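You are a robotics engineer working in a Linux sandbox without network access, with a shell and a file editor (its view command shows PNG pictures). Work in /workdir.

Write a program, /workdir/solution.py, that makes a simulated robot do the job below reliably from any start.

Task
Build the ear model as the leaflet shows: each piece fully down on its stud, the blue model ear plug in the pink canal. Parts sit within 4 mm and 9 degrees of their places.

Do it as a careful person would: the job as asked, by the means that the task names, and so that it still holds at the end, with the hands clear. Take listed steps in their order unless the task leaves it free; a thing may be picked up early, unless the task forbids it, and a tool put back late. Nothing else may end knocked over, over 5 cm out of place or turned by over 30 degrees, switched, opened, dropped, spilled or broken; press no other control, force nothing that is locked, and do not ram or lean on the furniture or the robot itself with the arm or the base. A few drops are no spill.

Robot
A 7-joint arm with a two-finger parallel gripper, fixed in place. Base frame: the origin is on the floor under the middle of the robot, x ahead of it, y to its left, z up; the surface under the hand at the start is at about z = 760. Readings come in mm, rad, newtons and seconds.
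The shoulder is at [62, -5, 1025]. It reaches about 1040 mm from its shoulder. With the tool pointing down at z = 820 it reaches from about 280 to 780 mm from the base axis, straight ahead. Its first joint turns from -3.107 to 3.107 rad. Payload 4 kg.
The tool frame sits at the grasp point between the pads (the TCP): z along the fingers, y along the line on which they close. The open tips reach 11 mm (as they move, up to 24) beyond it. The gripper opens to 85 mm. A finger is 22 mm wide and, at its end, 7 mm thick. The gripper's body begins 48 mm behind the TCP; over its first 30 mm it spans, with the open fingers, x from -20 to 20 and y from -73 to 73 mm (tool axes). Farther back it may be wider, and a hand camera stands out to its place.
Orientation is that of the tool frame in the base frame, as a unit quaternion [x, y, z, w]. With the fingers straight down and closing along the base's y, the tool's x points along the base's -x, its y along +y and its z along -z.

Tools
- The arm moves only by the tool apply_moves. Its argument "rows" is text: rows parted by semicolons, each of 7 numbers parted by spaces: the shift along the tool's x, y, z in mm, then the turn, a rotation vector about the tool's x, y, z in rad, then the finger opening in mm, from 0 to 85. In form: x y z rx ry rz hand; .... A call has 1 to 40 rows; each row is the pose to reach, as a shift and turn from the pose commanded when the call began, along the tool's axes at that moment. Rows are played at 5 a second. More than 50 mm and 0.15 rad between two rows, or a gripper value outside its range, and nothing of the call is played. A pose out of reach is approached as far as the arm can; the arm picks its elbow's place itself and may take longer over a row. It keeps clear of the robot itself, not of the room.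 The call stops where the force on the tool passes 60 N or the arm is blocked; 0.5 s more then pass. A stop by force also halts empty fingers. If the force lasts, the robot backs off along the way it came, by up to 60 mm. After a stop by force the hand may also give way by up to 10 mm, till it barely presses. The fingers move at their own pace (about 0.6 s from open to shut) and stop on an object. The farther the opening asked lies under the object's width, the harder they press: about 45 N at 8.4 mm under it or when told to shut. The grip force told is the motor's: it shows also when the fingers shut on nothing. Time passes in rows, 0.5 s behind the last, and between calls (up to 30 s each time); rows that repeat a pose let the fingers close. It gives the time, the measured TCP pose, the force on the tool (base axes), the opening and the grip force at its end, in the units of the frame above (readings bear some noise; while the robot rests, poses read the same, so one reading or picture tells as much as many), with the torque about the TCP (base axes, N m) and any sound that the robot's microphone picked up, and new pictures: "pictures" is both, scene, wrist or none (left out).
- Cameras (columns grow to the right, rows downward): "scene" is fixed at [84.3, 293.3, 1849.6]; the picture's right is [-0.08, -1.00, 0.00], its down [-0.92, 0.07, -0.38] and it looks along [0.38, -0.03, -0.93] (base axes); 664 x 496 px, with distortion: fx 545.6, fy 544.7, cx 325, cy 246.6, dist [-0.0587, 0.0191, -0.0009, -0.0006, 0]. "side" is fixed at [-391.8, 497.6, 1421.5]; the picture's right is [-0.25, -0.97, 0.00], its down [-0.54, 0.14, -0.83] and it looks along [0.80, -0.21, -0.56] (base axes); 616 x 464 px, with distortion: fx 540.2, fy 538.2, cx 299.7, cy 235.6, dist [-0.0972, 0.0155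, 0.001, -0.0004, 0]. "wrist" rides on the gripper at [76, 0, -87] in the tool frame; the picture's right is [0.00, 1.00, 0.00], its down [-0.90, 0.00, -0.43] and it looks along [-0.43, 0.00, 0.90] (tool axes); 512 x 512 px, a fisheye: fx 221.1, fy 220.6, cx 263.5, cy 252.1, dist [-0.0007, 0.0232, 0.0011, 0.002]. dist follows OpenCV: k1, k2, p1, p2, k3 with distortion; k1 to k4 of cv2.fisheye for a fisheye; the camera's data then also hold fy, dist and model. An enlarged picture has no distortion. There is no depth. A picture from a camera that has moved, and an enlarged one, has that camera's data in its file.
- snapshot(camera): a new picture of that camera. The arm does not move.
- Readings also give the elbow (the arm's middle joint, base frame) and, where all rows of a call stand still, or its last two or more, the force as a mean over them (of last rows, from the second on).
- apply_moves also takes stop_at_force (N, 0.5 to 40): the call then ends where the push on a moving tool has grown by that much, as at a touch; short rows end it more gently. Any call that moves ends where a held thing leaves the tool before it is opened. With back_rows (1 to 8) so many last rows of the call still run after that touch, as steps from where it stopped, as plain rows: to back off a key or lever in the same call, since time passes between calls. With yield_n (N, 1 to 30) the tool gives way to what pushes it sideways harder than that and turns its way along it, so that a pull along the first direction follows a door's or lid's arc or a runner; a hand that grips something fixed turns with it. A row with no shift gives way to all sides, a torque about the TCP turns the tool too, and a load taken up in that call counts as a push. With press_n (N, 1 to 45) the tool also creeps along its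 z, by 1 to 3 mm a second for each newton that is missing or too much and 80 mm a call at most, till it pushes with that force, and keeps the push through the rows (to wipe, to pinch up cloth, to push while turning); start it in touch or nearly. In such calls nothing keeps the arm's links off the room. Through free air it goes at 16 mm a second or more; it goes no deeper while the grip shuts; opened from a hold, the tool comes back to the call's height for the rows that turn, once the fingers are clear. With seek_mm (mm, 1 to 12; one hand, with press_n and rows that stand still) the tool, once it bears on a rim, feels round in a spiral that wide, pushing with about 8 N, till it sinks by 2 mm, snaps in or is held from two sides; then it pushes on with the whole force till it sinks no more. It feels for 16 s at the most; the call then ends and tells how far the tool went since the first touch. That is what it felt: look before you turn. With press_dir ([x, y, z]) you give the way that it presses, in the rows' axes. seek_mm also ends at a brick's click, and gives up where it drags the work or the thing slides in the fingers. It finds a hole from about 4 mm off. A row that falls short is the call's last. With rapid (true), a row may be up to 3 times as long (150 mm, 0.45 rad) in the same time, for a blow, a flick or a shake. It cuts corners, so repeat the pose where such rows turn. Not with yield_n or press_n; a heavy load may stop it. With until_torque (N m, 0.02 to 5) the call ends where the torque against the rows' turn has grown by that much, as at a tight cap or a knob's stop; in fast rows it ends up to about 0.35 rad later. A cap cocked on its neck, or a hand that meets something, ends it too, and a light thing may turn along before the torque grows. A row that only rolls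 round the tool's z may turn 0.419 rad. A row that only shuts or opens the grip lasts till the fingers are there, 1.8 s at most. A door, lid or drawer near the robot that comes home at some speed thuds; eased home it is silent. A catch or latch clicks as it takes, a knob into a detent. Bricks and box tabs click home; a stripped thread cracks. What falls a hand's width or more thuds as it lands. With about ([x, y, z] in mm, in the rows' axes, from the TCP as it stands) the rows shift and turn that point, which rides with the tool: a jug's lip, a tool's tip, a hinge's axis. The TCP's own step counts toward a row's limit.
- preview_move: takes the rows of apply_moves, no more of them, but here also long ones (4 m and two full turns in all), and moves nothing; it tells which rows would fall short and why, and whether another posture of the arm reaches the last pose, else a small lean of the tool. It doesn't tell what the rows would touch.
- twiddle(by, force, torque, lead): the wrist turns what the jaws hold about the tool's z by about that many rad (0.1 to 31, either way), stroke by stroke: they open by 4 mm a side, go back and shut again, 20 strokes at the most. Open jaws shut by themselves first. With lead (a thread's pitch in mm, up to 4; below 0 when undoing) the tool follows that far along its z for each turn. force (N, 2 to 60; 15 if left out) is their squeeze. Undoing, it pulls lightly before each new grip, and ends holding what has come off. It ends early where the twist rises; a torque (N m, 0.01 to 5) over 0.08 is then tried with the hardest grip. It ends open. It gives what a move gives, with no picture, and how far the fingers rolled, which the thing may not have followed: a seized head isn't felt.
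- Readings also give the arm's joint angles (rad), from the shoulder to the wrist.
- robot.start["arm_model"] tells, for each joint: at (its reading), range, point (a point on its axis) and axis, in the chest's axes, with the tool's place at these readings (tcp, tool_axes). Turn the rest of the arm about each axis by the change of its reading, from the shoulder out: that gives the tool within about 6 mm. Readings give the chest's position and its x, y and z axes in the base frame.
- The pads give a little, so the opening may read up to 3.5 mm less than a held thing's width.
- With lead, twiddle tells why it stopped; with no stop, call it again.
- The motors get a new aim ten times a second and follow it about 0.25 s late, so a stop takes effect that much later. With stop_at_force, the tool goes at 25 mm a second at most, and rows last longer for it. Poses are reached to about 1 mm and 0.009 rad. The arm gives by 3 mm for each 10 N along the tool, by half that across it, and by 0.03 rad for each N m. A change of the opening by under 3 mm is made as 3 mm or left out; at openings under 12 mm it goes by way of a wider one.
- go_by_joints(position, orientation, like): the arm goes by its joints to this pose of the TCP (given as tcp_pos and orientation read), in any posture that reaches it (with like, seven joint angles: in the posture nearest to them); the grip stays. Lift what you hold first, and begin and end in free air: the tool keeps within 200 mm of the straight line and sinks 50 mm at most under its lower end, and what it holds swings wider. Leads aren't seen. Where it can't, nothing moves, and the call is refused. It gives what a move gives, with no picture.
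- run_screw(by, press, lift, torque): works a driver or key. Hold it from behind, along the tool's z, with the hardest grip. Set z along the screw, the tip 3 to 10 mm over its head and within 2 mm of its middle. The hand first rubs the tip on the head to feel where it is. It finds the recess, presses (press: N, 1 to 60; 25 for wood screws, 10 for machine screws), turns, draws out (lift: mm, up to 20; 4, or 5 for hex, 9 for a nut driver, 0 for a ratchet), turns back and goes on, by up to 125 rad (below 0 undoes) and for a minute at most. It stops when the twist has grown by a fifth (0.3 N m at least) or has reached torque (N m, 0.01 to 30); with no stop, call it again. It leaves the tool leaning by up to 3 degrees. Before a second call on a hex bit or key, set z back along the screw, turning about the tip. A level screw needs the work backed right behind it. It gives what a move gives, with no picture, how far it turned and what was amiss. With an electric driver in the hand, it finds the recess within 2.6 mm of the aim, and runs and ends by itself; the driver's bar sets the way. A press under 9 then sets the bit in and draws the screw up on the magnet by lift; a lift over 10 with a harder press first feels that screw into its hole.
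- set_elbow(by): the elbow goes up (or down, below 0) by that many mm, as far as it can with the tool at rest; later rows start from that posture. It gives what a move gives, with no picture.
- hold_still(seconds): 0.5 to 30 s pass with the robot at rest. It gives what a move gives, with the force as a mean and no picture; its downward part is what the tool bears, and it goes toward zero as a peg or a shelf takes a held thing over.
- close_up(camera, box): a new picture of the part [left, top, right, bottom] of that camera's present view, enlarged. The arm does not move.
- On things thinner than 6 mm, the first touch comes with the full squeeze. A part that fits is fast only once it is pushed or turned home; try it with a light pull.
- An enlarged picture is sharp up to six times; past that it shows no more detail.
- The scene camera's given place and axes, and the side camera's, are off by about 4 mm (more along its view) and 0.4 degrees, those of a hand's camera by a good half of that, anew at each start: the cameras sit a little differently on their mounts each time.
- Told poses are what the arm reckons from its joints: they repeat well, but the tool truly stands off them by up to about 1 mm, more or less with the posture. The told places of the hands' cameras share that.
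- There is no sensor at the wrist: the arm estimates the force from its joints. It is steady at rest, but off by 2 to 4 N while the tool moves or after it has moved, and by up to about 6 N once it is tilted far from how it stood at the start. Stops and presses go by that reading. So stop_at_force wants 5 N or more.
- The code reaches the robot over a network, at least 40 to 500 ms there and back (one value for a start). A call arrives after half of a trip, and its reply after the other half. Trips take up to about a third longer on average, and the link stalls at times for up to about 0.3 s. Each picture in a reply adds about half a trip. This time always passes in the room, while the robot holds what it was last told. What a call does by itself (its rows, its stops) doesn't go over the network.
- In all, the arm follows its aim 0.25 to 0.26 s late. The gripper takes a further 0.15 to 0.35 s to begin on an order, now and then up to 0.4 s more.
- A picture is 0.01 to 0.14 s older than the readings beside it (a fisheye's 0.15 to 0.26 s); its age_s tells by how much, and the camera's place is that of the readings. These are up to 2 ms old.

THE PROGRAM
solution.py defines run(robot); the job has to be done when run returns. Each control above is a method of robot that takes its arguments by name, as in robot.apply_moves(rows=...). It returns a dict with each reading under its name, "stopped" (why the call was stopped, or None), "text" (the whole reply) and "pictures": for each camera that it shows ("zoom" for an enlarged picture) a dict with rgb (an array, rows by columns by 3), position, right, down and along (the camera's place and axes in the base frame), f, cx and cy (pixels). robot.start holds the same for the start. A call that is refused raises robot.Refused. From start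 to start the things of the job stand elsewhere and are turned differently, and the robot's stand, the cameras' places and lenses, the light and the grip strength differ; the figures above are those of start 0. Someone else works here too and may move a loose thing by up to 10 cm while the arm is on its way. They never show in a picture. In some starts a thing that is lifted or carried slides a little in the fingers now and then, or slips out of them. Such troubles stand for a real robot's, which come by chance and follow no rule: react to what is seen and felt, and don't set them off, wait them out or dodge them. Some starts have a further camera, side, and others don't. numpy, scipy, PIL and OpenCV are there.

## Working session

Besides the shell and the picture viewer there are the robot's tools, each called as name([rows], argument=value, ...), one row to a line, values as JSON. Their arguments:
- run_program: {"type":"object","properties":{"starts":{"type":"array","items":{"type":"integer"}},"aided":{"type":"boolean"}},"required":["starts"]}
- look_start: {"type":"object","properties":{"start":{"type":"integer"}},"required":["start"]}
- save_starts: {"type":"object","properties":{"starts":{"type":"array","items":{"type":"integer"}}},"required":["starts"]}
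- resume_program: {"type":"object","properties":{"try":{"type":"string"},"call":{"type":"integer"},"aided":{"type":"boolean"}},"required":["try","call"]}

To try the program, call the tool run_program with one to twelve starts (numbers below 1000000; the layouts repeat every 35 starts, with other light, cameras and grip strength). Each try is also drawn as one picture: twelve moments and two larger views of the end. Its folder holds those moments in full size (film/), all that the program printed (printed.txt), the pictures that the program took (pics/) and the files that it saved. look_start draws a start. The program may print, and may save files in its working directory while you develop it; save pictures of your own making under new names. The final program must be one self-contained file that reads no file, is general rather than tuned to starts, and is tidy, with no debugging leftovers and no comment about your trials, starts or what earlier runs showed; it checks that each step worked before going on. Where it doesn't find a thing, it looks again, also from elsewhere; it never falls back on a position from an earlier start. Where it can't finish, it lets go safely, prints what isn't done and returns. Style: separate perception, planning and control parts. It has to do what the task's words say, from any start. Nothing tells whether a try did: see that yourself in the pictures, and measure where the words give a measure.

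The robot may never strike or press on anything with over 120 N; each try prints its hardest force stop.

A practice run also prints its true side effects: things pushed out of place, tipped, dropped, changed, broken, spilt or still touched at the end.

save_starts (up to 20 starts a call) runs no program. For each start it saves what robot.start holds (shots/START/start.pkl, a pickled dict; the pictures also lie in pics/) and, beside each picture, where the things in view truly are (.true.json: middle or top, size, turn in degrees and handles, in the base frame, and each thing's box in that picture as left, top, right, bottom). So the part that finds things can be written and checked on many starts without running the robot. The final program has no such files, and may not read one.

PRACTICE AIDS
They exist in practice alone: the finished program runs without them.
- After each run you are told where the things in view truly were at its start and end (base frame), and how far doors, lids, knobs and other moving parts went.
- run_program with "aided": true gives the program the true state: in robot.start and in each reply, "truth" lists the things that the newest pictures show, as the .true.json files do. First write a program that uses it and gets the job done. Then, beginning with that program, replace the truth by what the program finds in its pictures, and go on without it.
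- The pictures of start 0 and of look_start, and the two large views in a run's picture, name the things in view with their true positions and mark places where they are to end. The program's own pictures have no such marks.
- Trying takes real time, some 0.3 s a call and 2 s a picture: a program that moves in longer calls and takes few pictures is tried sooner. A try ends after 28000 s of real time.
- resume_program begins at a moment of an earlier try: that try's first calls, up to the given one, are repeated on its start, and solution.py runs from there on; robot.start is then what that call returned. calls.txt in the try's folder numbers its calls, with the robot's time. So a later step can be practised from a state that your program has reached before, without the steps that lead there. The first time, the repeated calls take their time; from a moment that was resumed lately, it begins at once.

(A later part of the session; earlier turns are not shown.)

```bash
cd /workdir; cat dev/src/41_bench.py dev/src/42_grips.py
```

```text
# ======================================================================
# Planning: what stands where, and the room that it leaves the hand
# ======================================================================

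def slab(outline, thickness):
    """The box under an outline."""
    return np.array([[(*outline.min(0), -thickness), (*outline.max(0), 0)]], float)


class Bench:
    """What is known of the work place: the tops, the loose pieces and the seated ones."""

    def __init__(self, plate):
        self.plate = self.board = None
        self.loose = {}
        self.seated = []
        self.start_from(plate)

    def start_from(self, plate):
        """Takes a rough pose of the plate, and guesses the board's from it."""
        self.plate, self.board = plate, plate @ shift(y=30, z=-PLATE_THICKNESS)

    @property
    def levels(self):
        """The heights of the table, the board and the plate."""
        return self.plate[2, 3] - np.array([PLATE_THICKNESS + BOARD_THICKNESS, PLATE_THICKNESS, 0])

    @property
    def floor(self):
        """The height from which on hand and load pass over all that lies about."""
        return self.plate[2, 3] + 38

    @property
    def slabs(self):
        """The board and the plate, each as a frame with a box."""
        return [(self.board, slab(BOARD, BOARD_THICKNESS)), (self.plate, slab(PLATE, PLATE_THICKNESS))]

    def zone(self, *places):
        return zone_round(apply(self.board, with_height(BOARD)), *places)

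    def seat(self, piece):
        return self.plate @ piece.seat

    def in_seat(self, piece, frame):
        """Whether a piece in this pose is fully down on its stud."""
        seat = self.seat(piece)
        off = apply(frame, piece.middle) - apply(seat, piece.middle)
        return np.linalg.norm(off[:2]) < 2.8 and off[2] < 2.5 and difference(frame, seat)[1] < 7 * DEG

    @property
    def placed(self):
        """The seated pieces, each with its pose."""
        return [(piece, self.seat(piece)) for piece in self.seated]

    def note(self, piece, frame):
        """Records where a loose piece lies."""
        corners = apply(frame, piece.corners)
        self.loose[piece] = Sighting(corners[ConvexHull(corners[:, :2]).vertices],
                                     apply(frame, piece.middle), frame[:3, 3] + 300 * UP, 1.0)
        self.seated = [other for other in self.seated if other is not piece]

    def note_seated(self, piece):
        self.loose.pop(piece, None)
        self.seated.append(piece)

    def neighbour(self, piece, within):
        """The loose piece nearest to a loose piece, or None if none is within this distance."""
        rim = cKDTree(resample(self.loose[piece].rim[:, :2], 3))
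        gaps = {other: rim.query(resample(sighting.rim[:, :2], 3))[0].min()
                for other, sighting in self.loose.items() if other is not piece}
        return min((other for other in gaps if gaps[other] < within), key=gaps.get, default=None)

    def level_under(self, points, inset=0.0):
        """The height of the top under each point, with the slabs taken so much smaller."""
        board, plate = ((np.abs(apply(inverse(frame), points)[..., :2]) < box[0, 1, :2] - inset).all(-1)
                        for frame, box in self.slabs)
        return self.levels[np.where(plate, 2, board)]

    def hovering(self, piece, frame):
        """How far a piece in this pose would be above what is to bear it."""
        corners = apply(frame, piece.corners)
        gap = (corners[:, 2] - self.level_under(corners, 2.5)).min()
        if gap > 2:
            things = self.things(piece, frame[:3, 3], piece.length, loose=False)
            if len(things):
                gap = min(gap, cKDTree(things).query(apply(frame, piece.cloud[::4]))[0].min())
        return gap

    def heights(self, points):
        """How far each point is from the nearest top."""
        return np.min([points[:, 2] - self.levels[0],
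                       *(box_distances(box, apply(inverse(frame), points)) for frame, box in self.slabs)], axis=0)

    def things(self, without, near, radius, loose=True):
        """Points on all that stands within a radius of a place, but for one piece."""
        points = [np.zeros((0, 3))]
        for piece in KIT:
            if piece is without:
                continue
            if piece in self.seated:
                points.append(apply(self.seat(piece), piece.cloud))
                continue
            if piece.seat[2, 3] == 0:
                points.append(apply(self.plate, piece.stud))
            if loose and piece in self.loose:
                rim = self.loose[piece].rim[:, :2]
                patch = np.vstack([resample(rim, 3), grid_within(rim, 6)])
                points += [with_height(patch, self.levels[1] + rise) for rise in (0, 12, 24)]
        points = np.vstack(points)
        return points[np.linalg.norm(points[:, :2] - near[:2], axis=1) < radius]


def room_from(points, tool, gap, most=10.0):
    """The distance between the hand and the nearest of the points, up to a bound."""
    boxes = padded_boxes(gap)
    corners = apply(tool, box_corners(boxes)).reshape(-1, 8, 3)
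    low = corners[..., 2].min(1) < points[:, 2].max(initial=0) + most
    if not low.any():
        return most
    near = ((points > corners[low].min((0, 1)) - most) & (points < corners[low].max((0, 1)) + most)).all(1)
    return box_distances(boxes[low], apply(inverse(tool), points[near])).min(initial=most)


class Surroundings:
    """The room for the hand round one place."""

    def __init__(self, bench, piece, place):
        self.bench = bench
        self.things = bench.things(piece, place, 170)
        self.edges = np.vstack([apply(frame, with_height(resample(rectangle(*box[0, 0, :2], *box[0, 1, :2]), 2)))
                                for frame, box in bench.slabs])

    def from_tops(self, tool, gap):
        return min(self.bench.heights(apply(tool, box_corners(padded_boxes(gap)))).min(),
                   room_from(self.edges, tool, gap))

    def from_things(self, tool, gap):
        return room_from(self.things, tool, gap)


# ======================================================================
# Planning: grips, and where a piece goes with them
# ======================================================================

@dataclass
class Grip:
    """The tool's pose in a piece's frame, and the piece's width between the pads."""
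    frame: np.ndarray
    width: float
    cost: float


@dataclass
class Plan:
    """A grip with the openings before and after it, and the pose in which the piece is to end."""
    grip: Grip
    opening: float
    goal: np.ndarray
    release: float
    cost: float


@dataclass
class Pinch:
    """Two facing places on a piece's wall: a frame midway, with y through them."""
    frame: np.ndarray
    pad_offset: float
    width: float
    cost: float

    def grip(self, depth, pitch=0.0, flip=0.0, cost=0.0):
        """The grip whose tips go this far past the pinch's frame."""
        frame = (self.frame @ turn(y=pitch) @ shift(x=self.pad_offset) @ turn(z=flip) @ POINTING_DOWN
                 @ shift(z=depth - tip_reach(self.width)))
        return Grip(frame, self.width, self.cost + cost)


PINCH_HEIGHT = 8.0
APPROACH = 38.0
STEEPEST_LEAN = 63 * DEG


@cache
def pinches(piece):
    """The ways in which flat pads hold a piece by its wall, the firmest first."""
    rim = resample(piece.outline, 0.5)
    rim_normals = outward_normals(rim, 2)
    found = []
    for angle in np.arange(0, 180, 2) * DEG:
        spin = turn(z=angle)[:2, :2]
        points, normals, middle = rim @ spin, rim_normals @ spin, piece.middle[:2] @ spin
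        for pad in np.arange(points[:, 0].min() - 8, points[:, 0].max() + 8, 1.5):
            covered = np.flatnonzero(np.abs(points[:, 0] - pad) < PAD_HALF_WIDTH - 0.5)
            x, y = points[covered].T
            width = np.ptp(y)
            left, right = covered[y > y.max() - 0.25], covered[y < y.min() + 0.25]
            lines = unit(points[left, None] - points[right])
            squareness = np.min([(lines * normals[left, None]).sum(2), -(lines * normals[right]).sum(2),
                                 lines[..., 1]], axis=0)
            slant = np.arccos(min(squareness.max(), 1))
            if slant > 22 * DEG or not 9 < width < FULL_GAP - 9:
                continue
            centre = (points[left, 0].mean() + points[right, 0].mean()) / 2
            off_pad = max(np.abs(points[side, 0] - pad).min() for side in (left, right))
            seating = min(np.ptp(y + 0.07 * x), np.ptp(y - 0.07 * x)) - width
            cost = (slant / (6 * DEG) + max(0, off_pad - 6) / 2 + abs(centre - middle[0]) / 12
                    + abs(pad - centre) / 20 + 1 - np.clip(seating / 0.5, -1, 1) + max(0, width - 62) / 8)
            found.append(Pinch(turn(z=angle) @ shift(centre, (y.max() + y.min()) / 2, PINCH_HEIGHT),
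                               pad - centre, width, cost))
    return sorted(found, key=lambda pinch: pinch.cost)


def face_pinch(piece):
    """The pinch between a piece's base and the crest of its top."""
    top = piece.surface[:, 2].max()
    crest = piece.surface[piece.surface[:, 2] > top - 0.5]
    x, y, _ = crest[np.linalg.norm(crest - piece.middle, axis=1).argmin()]
    return Pinch(shift(x, y, top / 2) @ turn(x=90 * DEG), 0, top, 9.0)


def distinct_pinches(piece):
    """The firmest pinch of each group of similar ones."""
    kept = {}
    for pinch in pinches(piece):
        kept.setdefault((round(yaw_of(pinch.frame) / (6 * DEG)), *np.round(pinch.frame[:2, 3] / 10)), pinch)
    return [*kept.values(), face_pinch(piece)]


def shortfall(room, wanted, least):
    """The cost of having less room than wanted: from 0 up to 3 at the least, then infinite."""
    return np.inf if room < least else 3 * max(0.0, (wanted - room) / (wanted - least)) ** 2


def cheapest(candidates, assess, limit=np.inf):
    """The plan of least cost under a limit, given that none costs less than its candidate."""
    best = None
    for candidate in sorted(candidates, key=lambda c: c.cost):
        if candidate.cost >= limit:
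            break
        plan = assess(candidate, limit)
        if plan and plan.cost < limit:
            best, limit = plan, plan.cost
    return best


def backed_off(tool, distance=APPROACH):
    return tool @ shift(z=-distance)


def lean_cost(lean):
    return (lean / (35 * DEG)) ** 2


def tip_cost(room):
    return shortfall(room, 3.0, 0.6)


class FreePick:
    """Judges grips on a piece that lies alone on a flat top."""

    def __init__(self, piece, attitude):
        self.piece, self.frame = piece, lying(piece, attitude, 0)

    def heights(self, points):
        return points[:, 2]

    def judge(self, grip, limit=np.inf):
        return tip_cost(apply(self.frame @ grip.frame, box_corners(padded_boxes(grip.width)))[:, 2].min()), None


class Pick:
    """Judges grips on a piece as it lies."""

    def __init__(self, bench, piece, frame):
        self.piece, self.frame, self.heights = piece, frame, bench.heights
        self.around = Surroundings(bench, piece, frame[:3, 3])
        self.zone = bench.zone(apply(frame, piece.corners))

    def judge(self, grip, limit=np.inf):
        """The cost of taking the piece with this grip, and the opening to come with."""
        tool = self.frame @ grip.frame
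        if lean_of(tool) > STEEPEST_LEAN:
            return np.inf, None
        cost = 2 * strain(tool, backed_off(tool), shift(z=60) @ tool)
        if cost < limit:
            cost += trespass(tool, grip.width + 10, self.zone) / 5
            cost += tip_cost(self.around.from_tops(tool, grip.width))
        if cost >= limit:
            return np.inf, None
        body = apply(self.frame, self.piece.cloud)
        choices = []
        for spare, price in ((16, 0), (11, 0.3), (7, 1.2)):
            gap = min(grip.width + spare, FULL_GAP)
            choices.append((cost + price + tip_cost(self.around.from_tops(tool, gap))
                            + shortfall(self.around.from_things(tool, gap), 8.0, 0.5)
                            + shortfall(room_from(body, tool, gap, 3.0), 3.0, 1.5), gap))
            if choices[-1][0] < cost + price + 0.3:
                break
        return min(choices)


def hidden_share(piece, grip):
    """The part of a held piece's rim that the fingers hide from the hand's camera."""
    rim = resample(piece.outline, 4)
    points = apply(inverse(grip.frame), np.vstack([with_height(rim, 2), with_height(rim, 13)]))
    return np.mean(behind_hand(np.eye(4), grip.width, CAMERA_MOUNT[:3, 3], points))


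def plan_seating(bench, piece, frame=None, limit=np.inf):
    """The best plan that takes a piece from where it lies straight to its seat, or None.

    With no pose given, it is the plan for a piece that lies as well as can be.
    """
    pick = None if frame is None else Pick(bench, piece, frame)
    seat = bench.seat(piece)
    around = Surroundings(bench, piece, seat[:3, 3])

    def assess(grip, limit):
        tool = seat @ grip.frame
        cost = grip.cost + 2 * strain(tool) + 3 * hidden_share(piece, grip)
        if cost < limit:
            cost += 2 * shortfall(around.from_things(tool, grip.width + 4), 2.5, 0.3)
        if cost >= limit:
            return None
        effort, opening = pick.judge(grip, limit - cost) if pick else (0, None)
        if pick and np.isfinite(effort):
            effort += 0.1 * abs(posture(tool)[6] - posture(frame @ grip.frame)[6])
        if cost + effort >= limit:
            return None
        release = next((gap for gap in (grip.width + 10, grip.width + 7)
                        if around.from_things(tool, gap) > 2.5), grip.width + 4)
        return Plan(grip, opening, seat, release, cost + effort)

    return cheapest([pinch.grip(PINCH_HEIGHT - tips, 0, flip, (tips - 4) / 4 + np.linalg.norm(pinch.frame[:2, 3]) / 25)
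                     for pinch in pinches(piece)[:600] for tips in (4, 7, 9.5) for flip in (0, np.pi)], assess, limit)


def bite(piece, grip):
    """How far within the pads' rims the places lie that they meet first; 0 if not as planned."""
    x, y, z = apply(inverse(grip.frame), piece.surface).T
    within = np.minimum(PAD_HALF_WIDTH - np.abs(x), tip_reach(grip.width) - z)
    y, within = y[within > 0], within[within > 0]
    if not len(y) or np.abs(y).max() > grip.width / 2 + 0.8:
        return 0.0
    return min(within[side * y > grip.width / 2 - 0.15].max(initial=0) for side in (1, -1))


def tipping_margins(piece, axis, angles):
    """How far a piece, tipped by each angle about a level axis, is from falling off its base."""
    edges = piece.footprint
    limits = np.arctan2(-edges @ (*piece.middle[:2], 1), piece.middle[2])
    tips = np.arctan(np.outer(np.tan(angles), edges[:, :2] @ (axis[1], -axis[0])))
    return (limits - tips).min(1)


def ways_to_lay(piece, hand, upside_down):
    """Attitudes in which to let go of a piece held with a hand so turned in its frame; with costs.

    It is to fall back on its base; if it came upside down, its side will do for now.
    """
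    axis = hand[:3, 1] if abs(hand[2, 1]) < 0.7 else hand[:3, 0]
    axis = unit(axis * (1, 1, 0))
    angles = np.arange(-56, 57, 4) * DEG
    ways = [(abs(angle) / (10 * DEG) + shortfall(margin, 20 * DEG, 7 * DEG), angle)
            for angle, margin in zip(angles, tipping_margins(piece, axis, angles))]
    if upside_down:
        ways += [(9 + abs(angle - 84) / 12, side * angle * DEG) for angle in range(60, 93, 4) for side in (-1, 1)]
    prices, angles = np.array(ways).T
    leans = np.arccos(np.clip(-hand[2, 2] * np.cos(angles) - np.cross(axis, hand[:3, 2])[2] * np.sin(angles), -1, 1))
    costs = np.where(leans < STEEPEST_LEAN, prices + lean_cost(leans), np.inf)
    return [(costs[k], turn(*axis * angles[k])) for k in np.argsort(costs)[:8] if np.isfinite(costs[k])]


def way_to_lay(piece, grip, ways):
    """The best of these ways, given that the hand keeps off the top or the piece drops very little."""
    corners = apply(grip.frame, box_corners(padded_boxes(grip.width + 3)))
    best = (np.inf, None)
    for cost, attitude in ways:
        if cost < best[0]:
            heights = corners @ attitude[2, :3] - (piece.corners @ attitude[2, :3]).min()
            cost += 2 * shortfall(heights.min(), 2.0, -5.0) + shortfall(heights[-8 * len(WRIST_BOXES):].min(), 3, 0)
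            best = (cost, attitude) if cost < best[0] else best
    return best


def plan_laying(bench, piece, grip, attitude, start):
    """Where on the board to lay a gripped piece so that it is easy to take again, or None."""
    level = lying(piece, attitude, bench.levels[1])
    things = bench.things(piece, bench.board[:3, 3], 600)
    crowd = cKDTree(np.vstack([things[:, :2], apply(bench.plate, with_height(resample(PLATE, 5)))[:, :2]]))
    spots = apply(bench.board, with_height(grid_within(BOARD * 0.93, 15)))
    spots = spots[outside(PLATE, apply(inverse(bench.plate), spots)) > 20]
    release = min(grip.width + (12 if abs((attitude @ grip.frame)[2, 1]) < 0.3 else 5), FULL_GAP)
    upright = tilt_of(attitude) < 58 * DEG
    rest = lying(piece, turn_onto(attitude[:3, 2], UP) @ attitude, bench.levels[1]) if upright else level
    sequel = plan_seating(bench, piece) if upright else plan_taking(FreePick(piece, attitude))
    candidates = []
    for yaw in np.arange(0, 360, 20) * DEG:
        turned = turn(z=yaw) @ level
        rim = apply(turned, piece.corners)
        rim = resample(rim[ConvexHull(rim[:, :2]).vertices, :2], 8)
        rims = spots[:, None, :2] + rim
        room = crowd.query(rims)[0].min(1)
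        inside = (BOARD.max(0) - np.abs((rims - bench.board[:2, 3]) @ bench.board[:2, :2])).min((1, 2))
        for spot, free, margin in zip(spots, room, inside):
            cost = (shortfall(free, 36, 6) + shortfall(margin, 22, 6) + np.linalg.norm(spot - start[:3, 3]) / 500
                    + ((np.linalg.norm(spot[:2] - SHOULDER[:2]) - 520) / 150) ** 2)
            if np.isfinite(cost):
                candidates.append(Plan(grip, None, shift(*spot[:2]) @ turned, release, cost))

    def assess(plan, limit):
        tool = plan.goal @ grip.frame
        cost = (plan.cost + 2 * strain(tool, backed_off(tool), shift(z=70) @ tool)
                + trespass(tool, plan.release, bench.zone()) / 5 + 0.2 * difference(start, tool)[1])
        if cost < limit:
            around = Surroundings(bench, piece, tool[:3, 3])
            cost += shortfall(around.from_things(tool, plan.release), 8, 1)
            cost += shortfall(around.from_tops(shift(z=7) @ tool, plan.release), 1.5, 0.5)
        if cost < limit and sequel:
            pick = Pick(bench, piece, plan.goal @ inverse(level) @ rest)
            cost += min(pick.judge(sequel.grip)[0], 4 if upright else 20)
        return replace(plan, cost=cost)

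    return cheapest(candidates, assess)


@dataclass
class Approach:
    """A pinch with the hand pitched about it, and the ways in which it can lay the piece."""
    pinch: Pinch
    pitch: float
    ways: list
    cost: float


def plan_taking(pick, limit=26.0, righting=True):
    """The best grip for righting a piece, or for only shifting it; the goal is just an attitude."""
    piece, frame = pick.piece, pick.frame
    approaches = []
    for pinch, pitch in itertools.product(distinct_pinches(piece), np.arange(-180, 180, 6) * DEG):
        pitched = pinch.frame @ turn(y=pitch)
        lean, skew = tilt_of(frame @ pitched), np.arcsin(min(abs((frame @ pitched)[2, 1]), 1))
        if lean < STEEPEST_LEAN and skew < 40 * DEG:
            ways = (ways_to_lay(piece, pitched @ POINTING_DOWN, tilt_of(frame) > 110 * DEG) if righting
                    else [(0, pose(frame[:3, :3]))])
            if ways:
                cost = pinch.cost + lean_cost(lean) + skew / (12 * DEG) + ways[0][0]
                approaches.append(Approach(pinch, pitch, ways, cost))

    def assess(approach, limit):
        pinch, ways = approach.pinch, approach.ways
        pitched = frame @ pinch.frame @ turn(y=approach.pitch)
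        plans = []
        for offset in (0, -4, 4, -8, 8):
            tips = itertools.product((offset - PAD_HALF_WIDTH, offset + PAD_HALF_WIDTH),
                                     (-pinch.width / 2 - 9, pinch.width / 2 + 9), [0])
            deepest = min(5.5, (pick.heights(apply(pitched, list(tips))).min() - 1.1) / pitched[2, 2])
            for less, flip in itertools.product((0, 1, 2.5), (0, np.pi)):
                cost = approach.cost - ways[0][0] + abs(offset) / 8 + less / 4
                if deepest - less > -3 and cost + ways[0][0] < limit:
                    grip = replace(pinch, pad_offset=offset).grip(deepest - less, approach.pitch, flip)
                    price, attitude = way_to_lay(piece, grip, ways)
                    plans.append(Plan(grip, None, attitude, None, cost + price))
        return cheapest(plans, complete, limit)

    def complete(plan, limit):
        cost = plan.cost + shortfall(bite(piece, plan.grip), 4.5, 0.7) * 1.5
        effort, opening = pick.judge(plan.grip, limit - cost) if cost < limit else (np.inf, None)
        return replace(plan, opening=opening, cost=cost + effort)

    return cheapest(approaches, assess, limit)


def plan_moving(bench, piece, frame, moved):
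    """The best plan that lays an awkward piece where and how it is easier to take, or None.

    A fallen piece that is hard to right where it lies is first shifted to a better place.
    """
    pick = Pick(bench, piece, frame)
    fallen = tilt_of(frame) > 58 * DEG
    ideal = plan_taking(FreePick(piece, pose(frame[:3, :3]))) if fallen and not moved else None
    taking = plan_taking(pick, ideal.cost + 4 if ideal else 30)
    if fallen and not taking:
        taking = plan_taking(pick, 30, righting=False)
    laying = taking and plan_laying(bench, piece, taking.grip, taking.goal, frame @ taking.grip.frame)
    return laying and replace(laying, opening=taking.opening, cost=taking.cost)
```

```bash
cd /workdir; cat dev/src/50_arm.py dev/src/60_lookout.py
```

```text
# ======================================================================
# Control: moving the arm and taking pictures
# ======================================================================

class Trouble(Exception):
    """A step did not work; the caller looks again and tries anew."""


# A picture that shows too little can leave a fit without a solution; that calls for a new try too.
SETBACKS = (Trouble, ValueError, QhullError, cv2.error)


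@dataclass
class Load:
    """A piece in the fingers, with its pose in the tool frame and the width at which it is held."""
    piece: Piece
    held: np.ndarray
    width: float


class Arm:
    """Moves the tool to poses in the base frame and takes views with the hand's camera."""

    def __init__(self, robot):
        self.robot = robot
        self.reading = robot.start
        self.opening = min(robot.start['finger_gap'], FULL_GAP)
        self.cameras = list(robot.start['pictures'])
        self.lens = robot.start['pictures']['wrist']
        self.mount_error = np.eye(4)
        self.told_offsets = []
        self.load = None

    @property
    def tool(self):
        return pose(Rotation.from_quat(self.reading['orientation']).as_matrix(), self.reading['tcp_pos'])

    @property
    def gap(self):
        return self.reading['finger_gap']

    @property
    def joints(self):
        return np.array(self.reading['joint angles'])

    @property
    def holding(self):
        return self.gap > self.opening + 3

    @property
    def body(self):
        """The corners of the hand and of its load, in the tool frame."""
        if self.load is None:
            return hand_corners(self.gap)
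        return np.vstack([hand_corners(self.gap), apply(self.load.held, self.load.piece.corners)])

    def ask(self, control, **arguments):
        try:
            return getattr(self.robot, control)(**arguments)
        except self.robot.Refused as refusal:
            raise Trouble(f'the robot refused a call ({refusal})') from refusal

    def follow(self, poses, step=40.0, rest=1, **options):
        """Goes through the poses; gives the reason if the robot stopped short, else None."""
        rows, previous = [], self.tool
        for goal in poses:
            distance, angle = difference(previous, goal)
            count = max(1, int(np.ceil(max(distance / step, angle / 0.125))))
            relative = inverse(previous) @ goal
            whole = np.r_[relative[:3, 3], rotation_vector(relative)]
            rows += [previous @ twist(whole * k / count) for k in range(1, count + 1)]
            previous = goal
        rows += [previous] * rest
        for first in range(0, len(rows), 40):
            moves = [inverse(self.tool) @ row for row in rows[first:first + 40]]
            text = ';'.join(' '.join(f'{v:.4f}' for v in (*move[:3, 3], *rotation_vector(move), self.opening))
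                            for move in moves)
            self.reading = self.ask('apply_moves', rows=text, **options)
            if self.reading['stopped']:
                return self.reading['stopped']
        return None

    def move(self, *poses, step=40.0):
        """Goes through poses in free air."""
        stopped = self.follow(poses, step)
        distance, angle = difference(self.tool, poses[-1])
        if stopped or distance > 12 or angle > 0.08:
            raise Trouble(f'a move ended early ({stopped or "out of reach"})')

    def settle(self, goal):
        """Takes out what is left between the tool and a nearby pose."""
        for _ in range(3):
            distance, angle = difference(self.tool, goal)
            if distance < 0.5 and angle < 0.004:
                return
            self.move(goal)

    def feel(self, goal, force=6.0):
        """Goes slowly toward a pose until something is touched; gives the distance left."""
        self.follow([goal], step=4.0, stop_at_force=force)
        return difference(self.tool, goal)[0]

    def set_fingers(self, opening):
        self.opening = float(np.clip(opening, 0, FULL_GAP))
        self.reading = self.ask('apply_moves', rows=';'.join([f'0 0 0 0 0 0 {self.opening:.1f}'] * 4))

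    def rise(self, floor):
        """Goes straight up until the hand and its load are over the floor."""
        self.follow([raised(self.tool, self.body, floor)], step=12)

    def travel(self, goal, floor):
        """Goes to a pose, rising so that the hand and its load pass over the floor."""
        if posture(goal) is None:
            raise Trouble('a place is out of reach')
        roll_now, roll = roll_and_lean(self.tool, self.joints[6])[0], roll_and_lean(goal, posture(goal)[6])[0]
        plain = posture(self.tool)
        swivel = 1.0 if plain is None else np.abs(self.joints - plain)[[2, 4]].max()
        if abs(roll - roll_now) > 1.2 or swivel > 0.5:
            place = turning_point(self.tool, goal)
            before, after = (raised(hand_pose(place, angle), self.body, floor + min(30 * swivel, 30))
                             for angle in (np.clip(roll_now, -2.95, 2.95), np.clip(roll, -2.95, 2.95)))
            self.cross(before, floor)
            self.swing(after)
        self.cross(goal, floor)

    def cross(self, goal, floor):
        """Goes up, across and down, pausing at the corners so as not to cut them."""
        poses = route(self.tool, self.joints[6], goal, floor, self.body)
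        rise = poses[:1] * 2 if difference(self.tool, poses[0])[0] > 5 else []
        sink = [poses[-1], poses[-1], goal] if difference(goal, poses[-1])[0] > 5 else [goal]
        self.move(*rise, *poses[1:-1], *sink, step=32 if self.load else 45)

    def swing(self, goal):
        """Turns the joints straight to a pose's plain posture; if refused, rows do the turning."""
        if posture(goal) is None:
            return
        try:
            self.reading = self.robot.go_by_joints(
                position=goal[:3, 3].tolist(), like=posture(goal).tolist(),
                orientation=Rotation.from_matrix(goal[:3, :3]).as_quat().tolist())
        except self.robot.Refused:
            return
        if self.reading['stopped']:
            raise Trouble(f'a move ended early ({self.reading["stopped"]})')

    def hand_view(self, picture):
        """A view of the hand's camera, placed by the tool's pose and the calibrated mount."""
        told = told_pose(picture)
        self.told_offsets.append(told[:3, 3] - (self.tool @ CAMERA_MOUNT)[:3, 3])
        camera = shift(*-np.median(self.told_offsets, axis=0)) @ told
        return View(picture, camera @ self.mount_error, camera @ inverse(CAMERA_MOUNT), self.gap)

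    def look(self, points):
        """An enlarged view of the hand's camera that takes in these points."""
        lens = View(self.lens, self.tool @ CAMERA_MOUNT @ self.mount_error)
        pixels = lens.project(points)
        middle, half = (pixels.max(0) + pixels.min(0)) / 2, max(np.ptp(pixels, axis=0).max() / 2, 30)
        while np.linalg.norm(np.abs(middle - lens.centre) + half) > WIDEST_SIGHT * lens.focal[0]:
            middle, half = middle + 0.01 * (lens.centre - middle), max(0.985 * half, 30)
        box = [int(round(v)) for v in (*(middle - half), *(middle + half))]
        return self.hand_view(self.ask('close_up', camera='wrist', box=box)['pictures']['zoom'])

    def snapshot(self, camera):
        picture = self.ask('snapshot', camera=camera)['pictures'][camera]
        return self.hand_view(picture) if camera == 'wrist' else View(picture)


# ======================================================================
# Control: taking the camera round and keeping the bench up to date
# ======================================================================

class Lookout:
    """Answers questions about the work place by moving the hand's camera and looking."""
    # Places to survey, in the board's frame: first the board and its borders, then farther out.
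    NEAR_PLACES = [(-350, -60), (-350, 130), (-115, 120), (115, 120), (350, 130), (350, -60), (115, -90), (-115, -90)]
    FAR_PLACES = [(-440, -130), (-470, 50), (-400, 230), (-200, 250), (0, 250), (200, 250), (400, 230), (470, 50),
                  (440, -130), (230, -80), (230, 70), (0, 50), (-230, 70), (-230, -80), (0, -130)]

    def __init__(self, arm):
        self.arm = arm
        self.edges = PrintEdges()
        self.bench = Bench(shift(400, 0, TABLE_HEIGHT + BOARD_THICKNESS + PLATE_THICKNESS))
        self.cast = self.model_view = None
        self.misses = {piece: [] for piece in KIT}

    def view(self, target, radius, offset, margin=22, zone=None, **choices):
        """A view of a disc round the target, from about this offset to it."""
        zone = self.bench.zone(target) if zone is None else zone
        tool = viewpoint(target, radius, np.asarray(offset, float), zone, self.bench.floor, self.arm.tool, **choices)
        if tool is None:
            raise Trouble('a place is out of sight')
        self.arm.travel(tool, self.bench.floor)
        return self.look(ring(target, radius + margin))

    def look(self, points):
        view = self.arm.look(points)
        view.screens = [(frame @ shift(z=-1.5), box) for frame, box in self.bench.slabs]
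        return view

    def spot_plate(self):
        """Finds the plate roughly in the cameras' whole views; the arm makes way if need be."""
        arm = self.arm
        for way in (None, -0.7, 0.7, 0.0):
            if way is not None:
                arm.travel(hand_pose(SHOULDER + apply(turn(z=way), (420, 0, 20))), TABLE_HEIGHT + 200)
            score, plate = max((find_plate(arm.snapshot(camera), self.bench.plate, 500) for camera in arm.cameras),
                               key=lambda found: found[0])
            if score > 0.6:
                self.bench.start_from(plate)
                return
        raise Trouble('the base plate was not found')

    def overlook_plate(self, roll=None):
        """Finds the plate anew from above."""
        bench = self.bench
        view = self.view(bench.plate[:3, 3], 130, 340 * UP, 130, bench.zone(), roll=roll)
        score, plate = find_plate(view, bench.plate, 120)
        if score < 0.3:
            raise Trouble('the base plate is not where it was')
        bench.plate = plate

    def measure_plate(self):
        """Measures the plate's pose and the camera's mount from six well-spread views."""
        bench, roll = self.bench, 1.6 * (1 if self.arm.joints[6] > 0 else -1)
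        self.overlook_plate(roll)
        views = []
        for along, share, lean in ((-70, 1, 0), (70, 1, 0.45), (-50, 0, 0.45), (50, 0, -0.45), (-70, -1, -0.45), (70, -1, 0)):
            target = apply(bench.plate, (along, 0, 0))
            back = -hand_pose(target, 0, (0, lean))[:3, 2]
            views.append(self.view(target, 80, 190 * back, zone=bench.zone(), roll=roll * share, side_lean=lean))
        for view in views:
            view.screens = []
        plate, error, share = calibrate(self.edges, views, bench.plate)
        if share < 0.3:
            raise Trouble('the print on the base plate does not fit')
        bench.plate, self.arm.mount_error = plate, self.arm.mount_error @ error
        self.cast = colour_cast(views, plate)

    def measure_board(self):
        """Measures the board's pose, in views that also show the pieces round it."""
        views = self.survey(self.NEAR_PLACES)
        for view in views:
            view.screens = []
        self.bench.board = refit_board(views, find_board(views, self.bench.plate))

    def survey(self, places):
        """Looks at these places of the board's frame from above; gives the views."""
        views = []
        for place in places:
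            target = apply(self.bench.board, (*place, 0))
            views.append(self.view(target, 140, 330 * UP, 30, self.bench.zone()))
            self.note_sightings(views[-1], target, 260)
        return views

    def top_view(self, view, centre, radius, cell):
        return TopView(view, self.cast, self.bench, centre, radius, cell)

    def discounted(self, piece, sightings):
        """The sightings, the best first; one counts less for each time its place was looked at in vain."""
        for sighting in sightings:
            sighting.score *= 0.3 ** sum(np.linalg.norm((sighting.place - miss)[:2]) < 20 for miss in self.misses[piece])
        return sorted(sightings, key=lambda sighting: -sighting.score)

    def note_sightings(self, view, centre, radius):
        """Takes what a wide view shows of the loose pieces into the bench."""
        top = self.top_view(view, centre, radius, 1.25)
        for piece in KIT:
            if piece not in self.bench.seated:
                known, found = self.bench.loose.get(piece), self.discounted(piece, top.sightings(piece))
                if known and top.shows(known.rim):
                    near = [s for s in found if np.linalg.norm((s.place - known.place)[:2]) < 15]
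                    known = self.bench.loose[piece] = near[0] if near else replace(known, score=0.1 * known.score)
                if found and found[0].score > min(known.score if known else 0, 0.6):
                    self.bench.loose[piece] = found[0]

    def remember_model(self):
        """Keeps a view of the model as it now stands."""
        self.model_view = self.view(self.bench.plate[:3, 3], 170, 370 * UP, 10, self.bench.zone())

    def comb_plate(self, piece):
        """Looks for a piece by what has changed on the plate; its colour may be that of the print."""
        bench, centre = self.bench, self.bench.plate[:3, 3]
        self.arm.travel(self.model_view.tool, bench.floor)
        views = (self.model_view, self.look(ring(centre, 180)))
        found = self.discounted(piece, strays(*(self.top_view(view, centre, 190, 1.0) for view in views), piece))
        if found and found[0].score > self.certainty(piece):
            bench.loose[piece] = found[0]

    def certainty(self, piece):
        return self.bench.loose[piece].score if piece in self.bench.loose else 0.0

    def find(self, piece):
        """Where a piece lies now: looks where it was, then on the plate, then all round."""
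        bench = self.bench
        if piece in bench.loose:
            place = bench.loose[piece].place
            self.note_sightings(self.view(place, 110, 300 * UP, 60, bench.zone()), place, 220)
        if self.certainty(piece) < 0.5:
            self.comb_plate(piece)
        for place in self.NEAR_PLACES + self.FAR_PLACES:
            if self.certainty(piece) > 0.3:
                break
            self.survey([place])
        if piece not in bench.loose:
            raise Trouble('it was not found')
        return bench.loose[piece].place

    def close_views(self, piece, place, swing=0.0):
        """Three close views of a place: from above, and slanting from two sides."""
        inward = np.arctan2(*(0.6 * self.bench.plate[:2, 3] - place[:2])[::-1]) + swing
        offsets = [apply(turn(z=inward + way), (aside, 0, 165)) for way, aside in ((0, 0), (1.1, 85), (-1.1, 85))]
        return [self.view(place, piece.radius + 8, offset) for offset in offsets]

    def inspect(self, piece, swing=0.0):
        """Finds a loose piece and measures its pose."""
        bench, place = self.bench, self.find(piece)
        views = self.close_views(piece, place, swing)
        if abs(outside(BOARD, [apply(inverse(bench.board), place)])[0]) < piece.radius + 15:
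            bench.board = refit_board(views, bench.board, (3, 2))
        sightings = []
        for view in views:
            found = self.top_view(view, place, piece.radius + 35, 0.6).sightings(piece)
            sightings += [s for s in found if np.linalg.norm((s.place - place)[:2]) < 25][:1]
        fit = locate(piece, views, place, sightings, bench)
        if fit.merit < 0.55:
            bench.loose[piece].score = 0.0
            self.misses[piece].append(place)
            raise Trouble('it is not clear how it lies')
        self.misses[piece].clear()
        bench.note(piece, fit.frame)
        return fit.frame

    def confirm(self, piece, frame):
        """Checks from the hand's present place that a piece still lies there; refines its pose."""
        view = self.look(ring(apply(frame, piece.middle), piece.radius + 14))
        prior = Prior(frame, (2, 2, 0.3, 1e-3, 1e-3, 0.05), np.eye(3))
        frame, shares = fit_edges(piece, frame, [view], prior, (3.0, 1.5, 1.0))
        if shares[0] < 0.35:
            raise Trouble('it no longer lies where it did')
        return frame

    def in_hand(self):
        """The load's pose in the tool frame, and the share of its outline that fits."""
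        piece, held = self.arm.load.piece, self.arm.load.held
        view = self.look(ring(apply(self.arm.tool @ held, piece.middle), piece.radius + 12))
        frame, axes = view.tool @ held, view.tool[:3, :3]
        frame, shares = fit_edges(piece, frame, [view], Prior(frame, (2, 1, 0.5, 0.01, 0.02, 0.06), axes))
        return inverse(view.tool) @ frame, shares[0]

    def plate_in(self, view):
        """The plate's pose as a view shows it, or None. The bench follows a plate that has shifted."""
        bench, load = self.bench, self.arm.load
        view.screens = []
        covered = covered_by(view, bench.placed + ([(load.piece, view.tool @ load.held)] if load else []))
        plate, share = refit_plate(self.edges, view, bench.plate, covered)
        if share < 0.3:
            return None
        distance, angle = difference(plate, bench.plate)
        if distance > 1.5 or angle > 0.6 * DEG:
            bench.plate = plate
        return plate

    def plate_under(self, piece):
        """The plate's pose as seen from where the hand now holds a piece over its seat."""
        plate = self.plate_in(self.look(ring(self.bench.seat(piece)[:3, 3], 95)))
        if plate is None:
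            raise Trouble('the base plate is not where it was')
        return plate

    def check_plate(self):
        """Makes sure of the plate's place; finds it anew if it was moved."""
        if self.plate_in(self.view(self.bench.plate[:3, 3], 110, 230 * UP, 10, self.bench.zone())) is None:
            self.overlook_plate()
            self.plate_in(self.view(self.bench.plate[:3, 3], 110, 230 * UP, 10, self.bench.zone()))

    def is_seated(self, piece, views):
        """Whether the views show a piece in its seat."""
        seat = self.bench.seat(piece)
        prior = Prior(seat, (2, 2, 3, 0.05, 0.05, 0.05), np.eye(3))
        frame, shares = fit_edges(piece, seat, views, prior, (3.5, 2.0, 1.2, 0.8))
        return shares.mean() > 0.5 and self.bench.in_seat(piece, frame)

    def check_seat(self, piece):
        """Looks at a piece's seat from two opposite sides; if in doubt, from the two others."""
        place = apply(self.bench.seat(piece), piece.middle)
        aside = 75 * unit((self.arm.tool @ CAMERA_MOUNT)[:3, 3] * (1, 1, 0) - place * (1, 1, 0))
        return any(self.is_seated(piece, [self.view(place, piece.radius + 4, way * side + 165 * UP, 14) for way in (1, -1)])
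                   for side in (aside, np.cross(UP, aside)))
```

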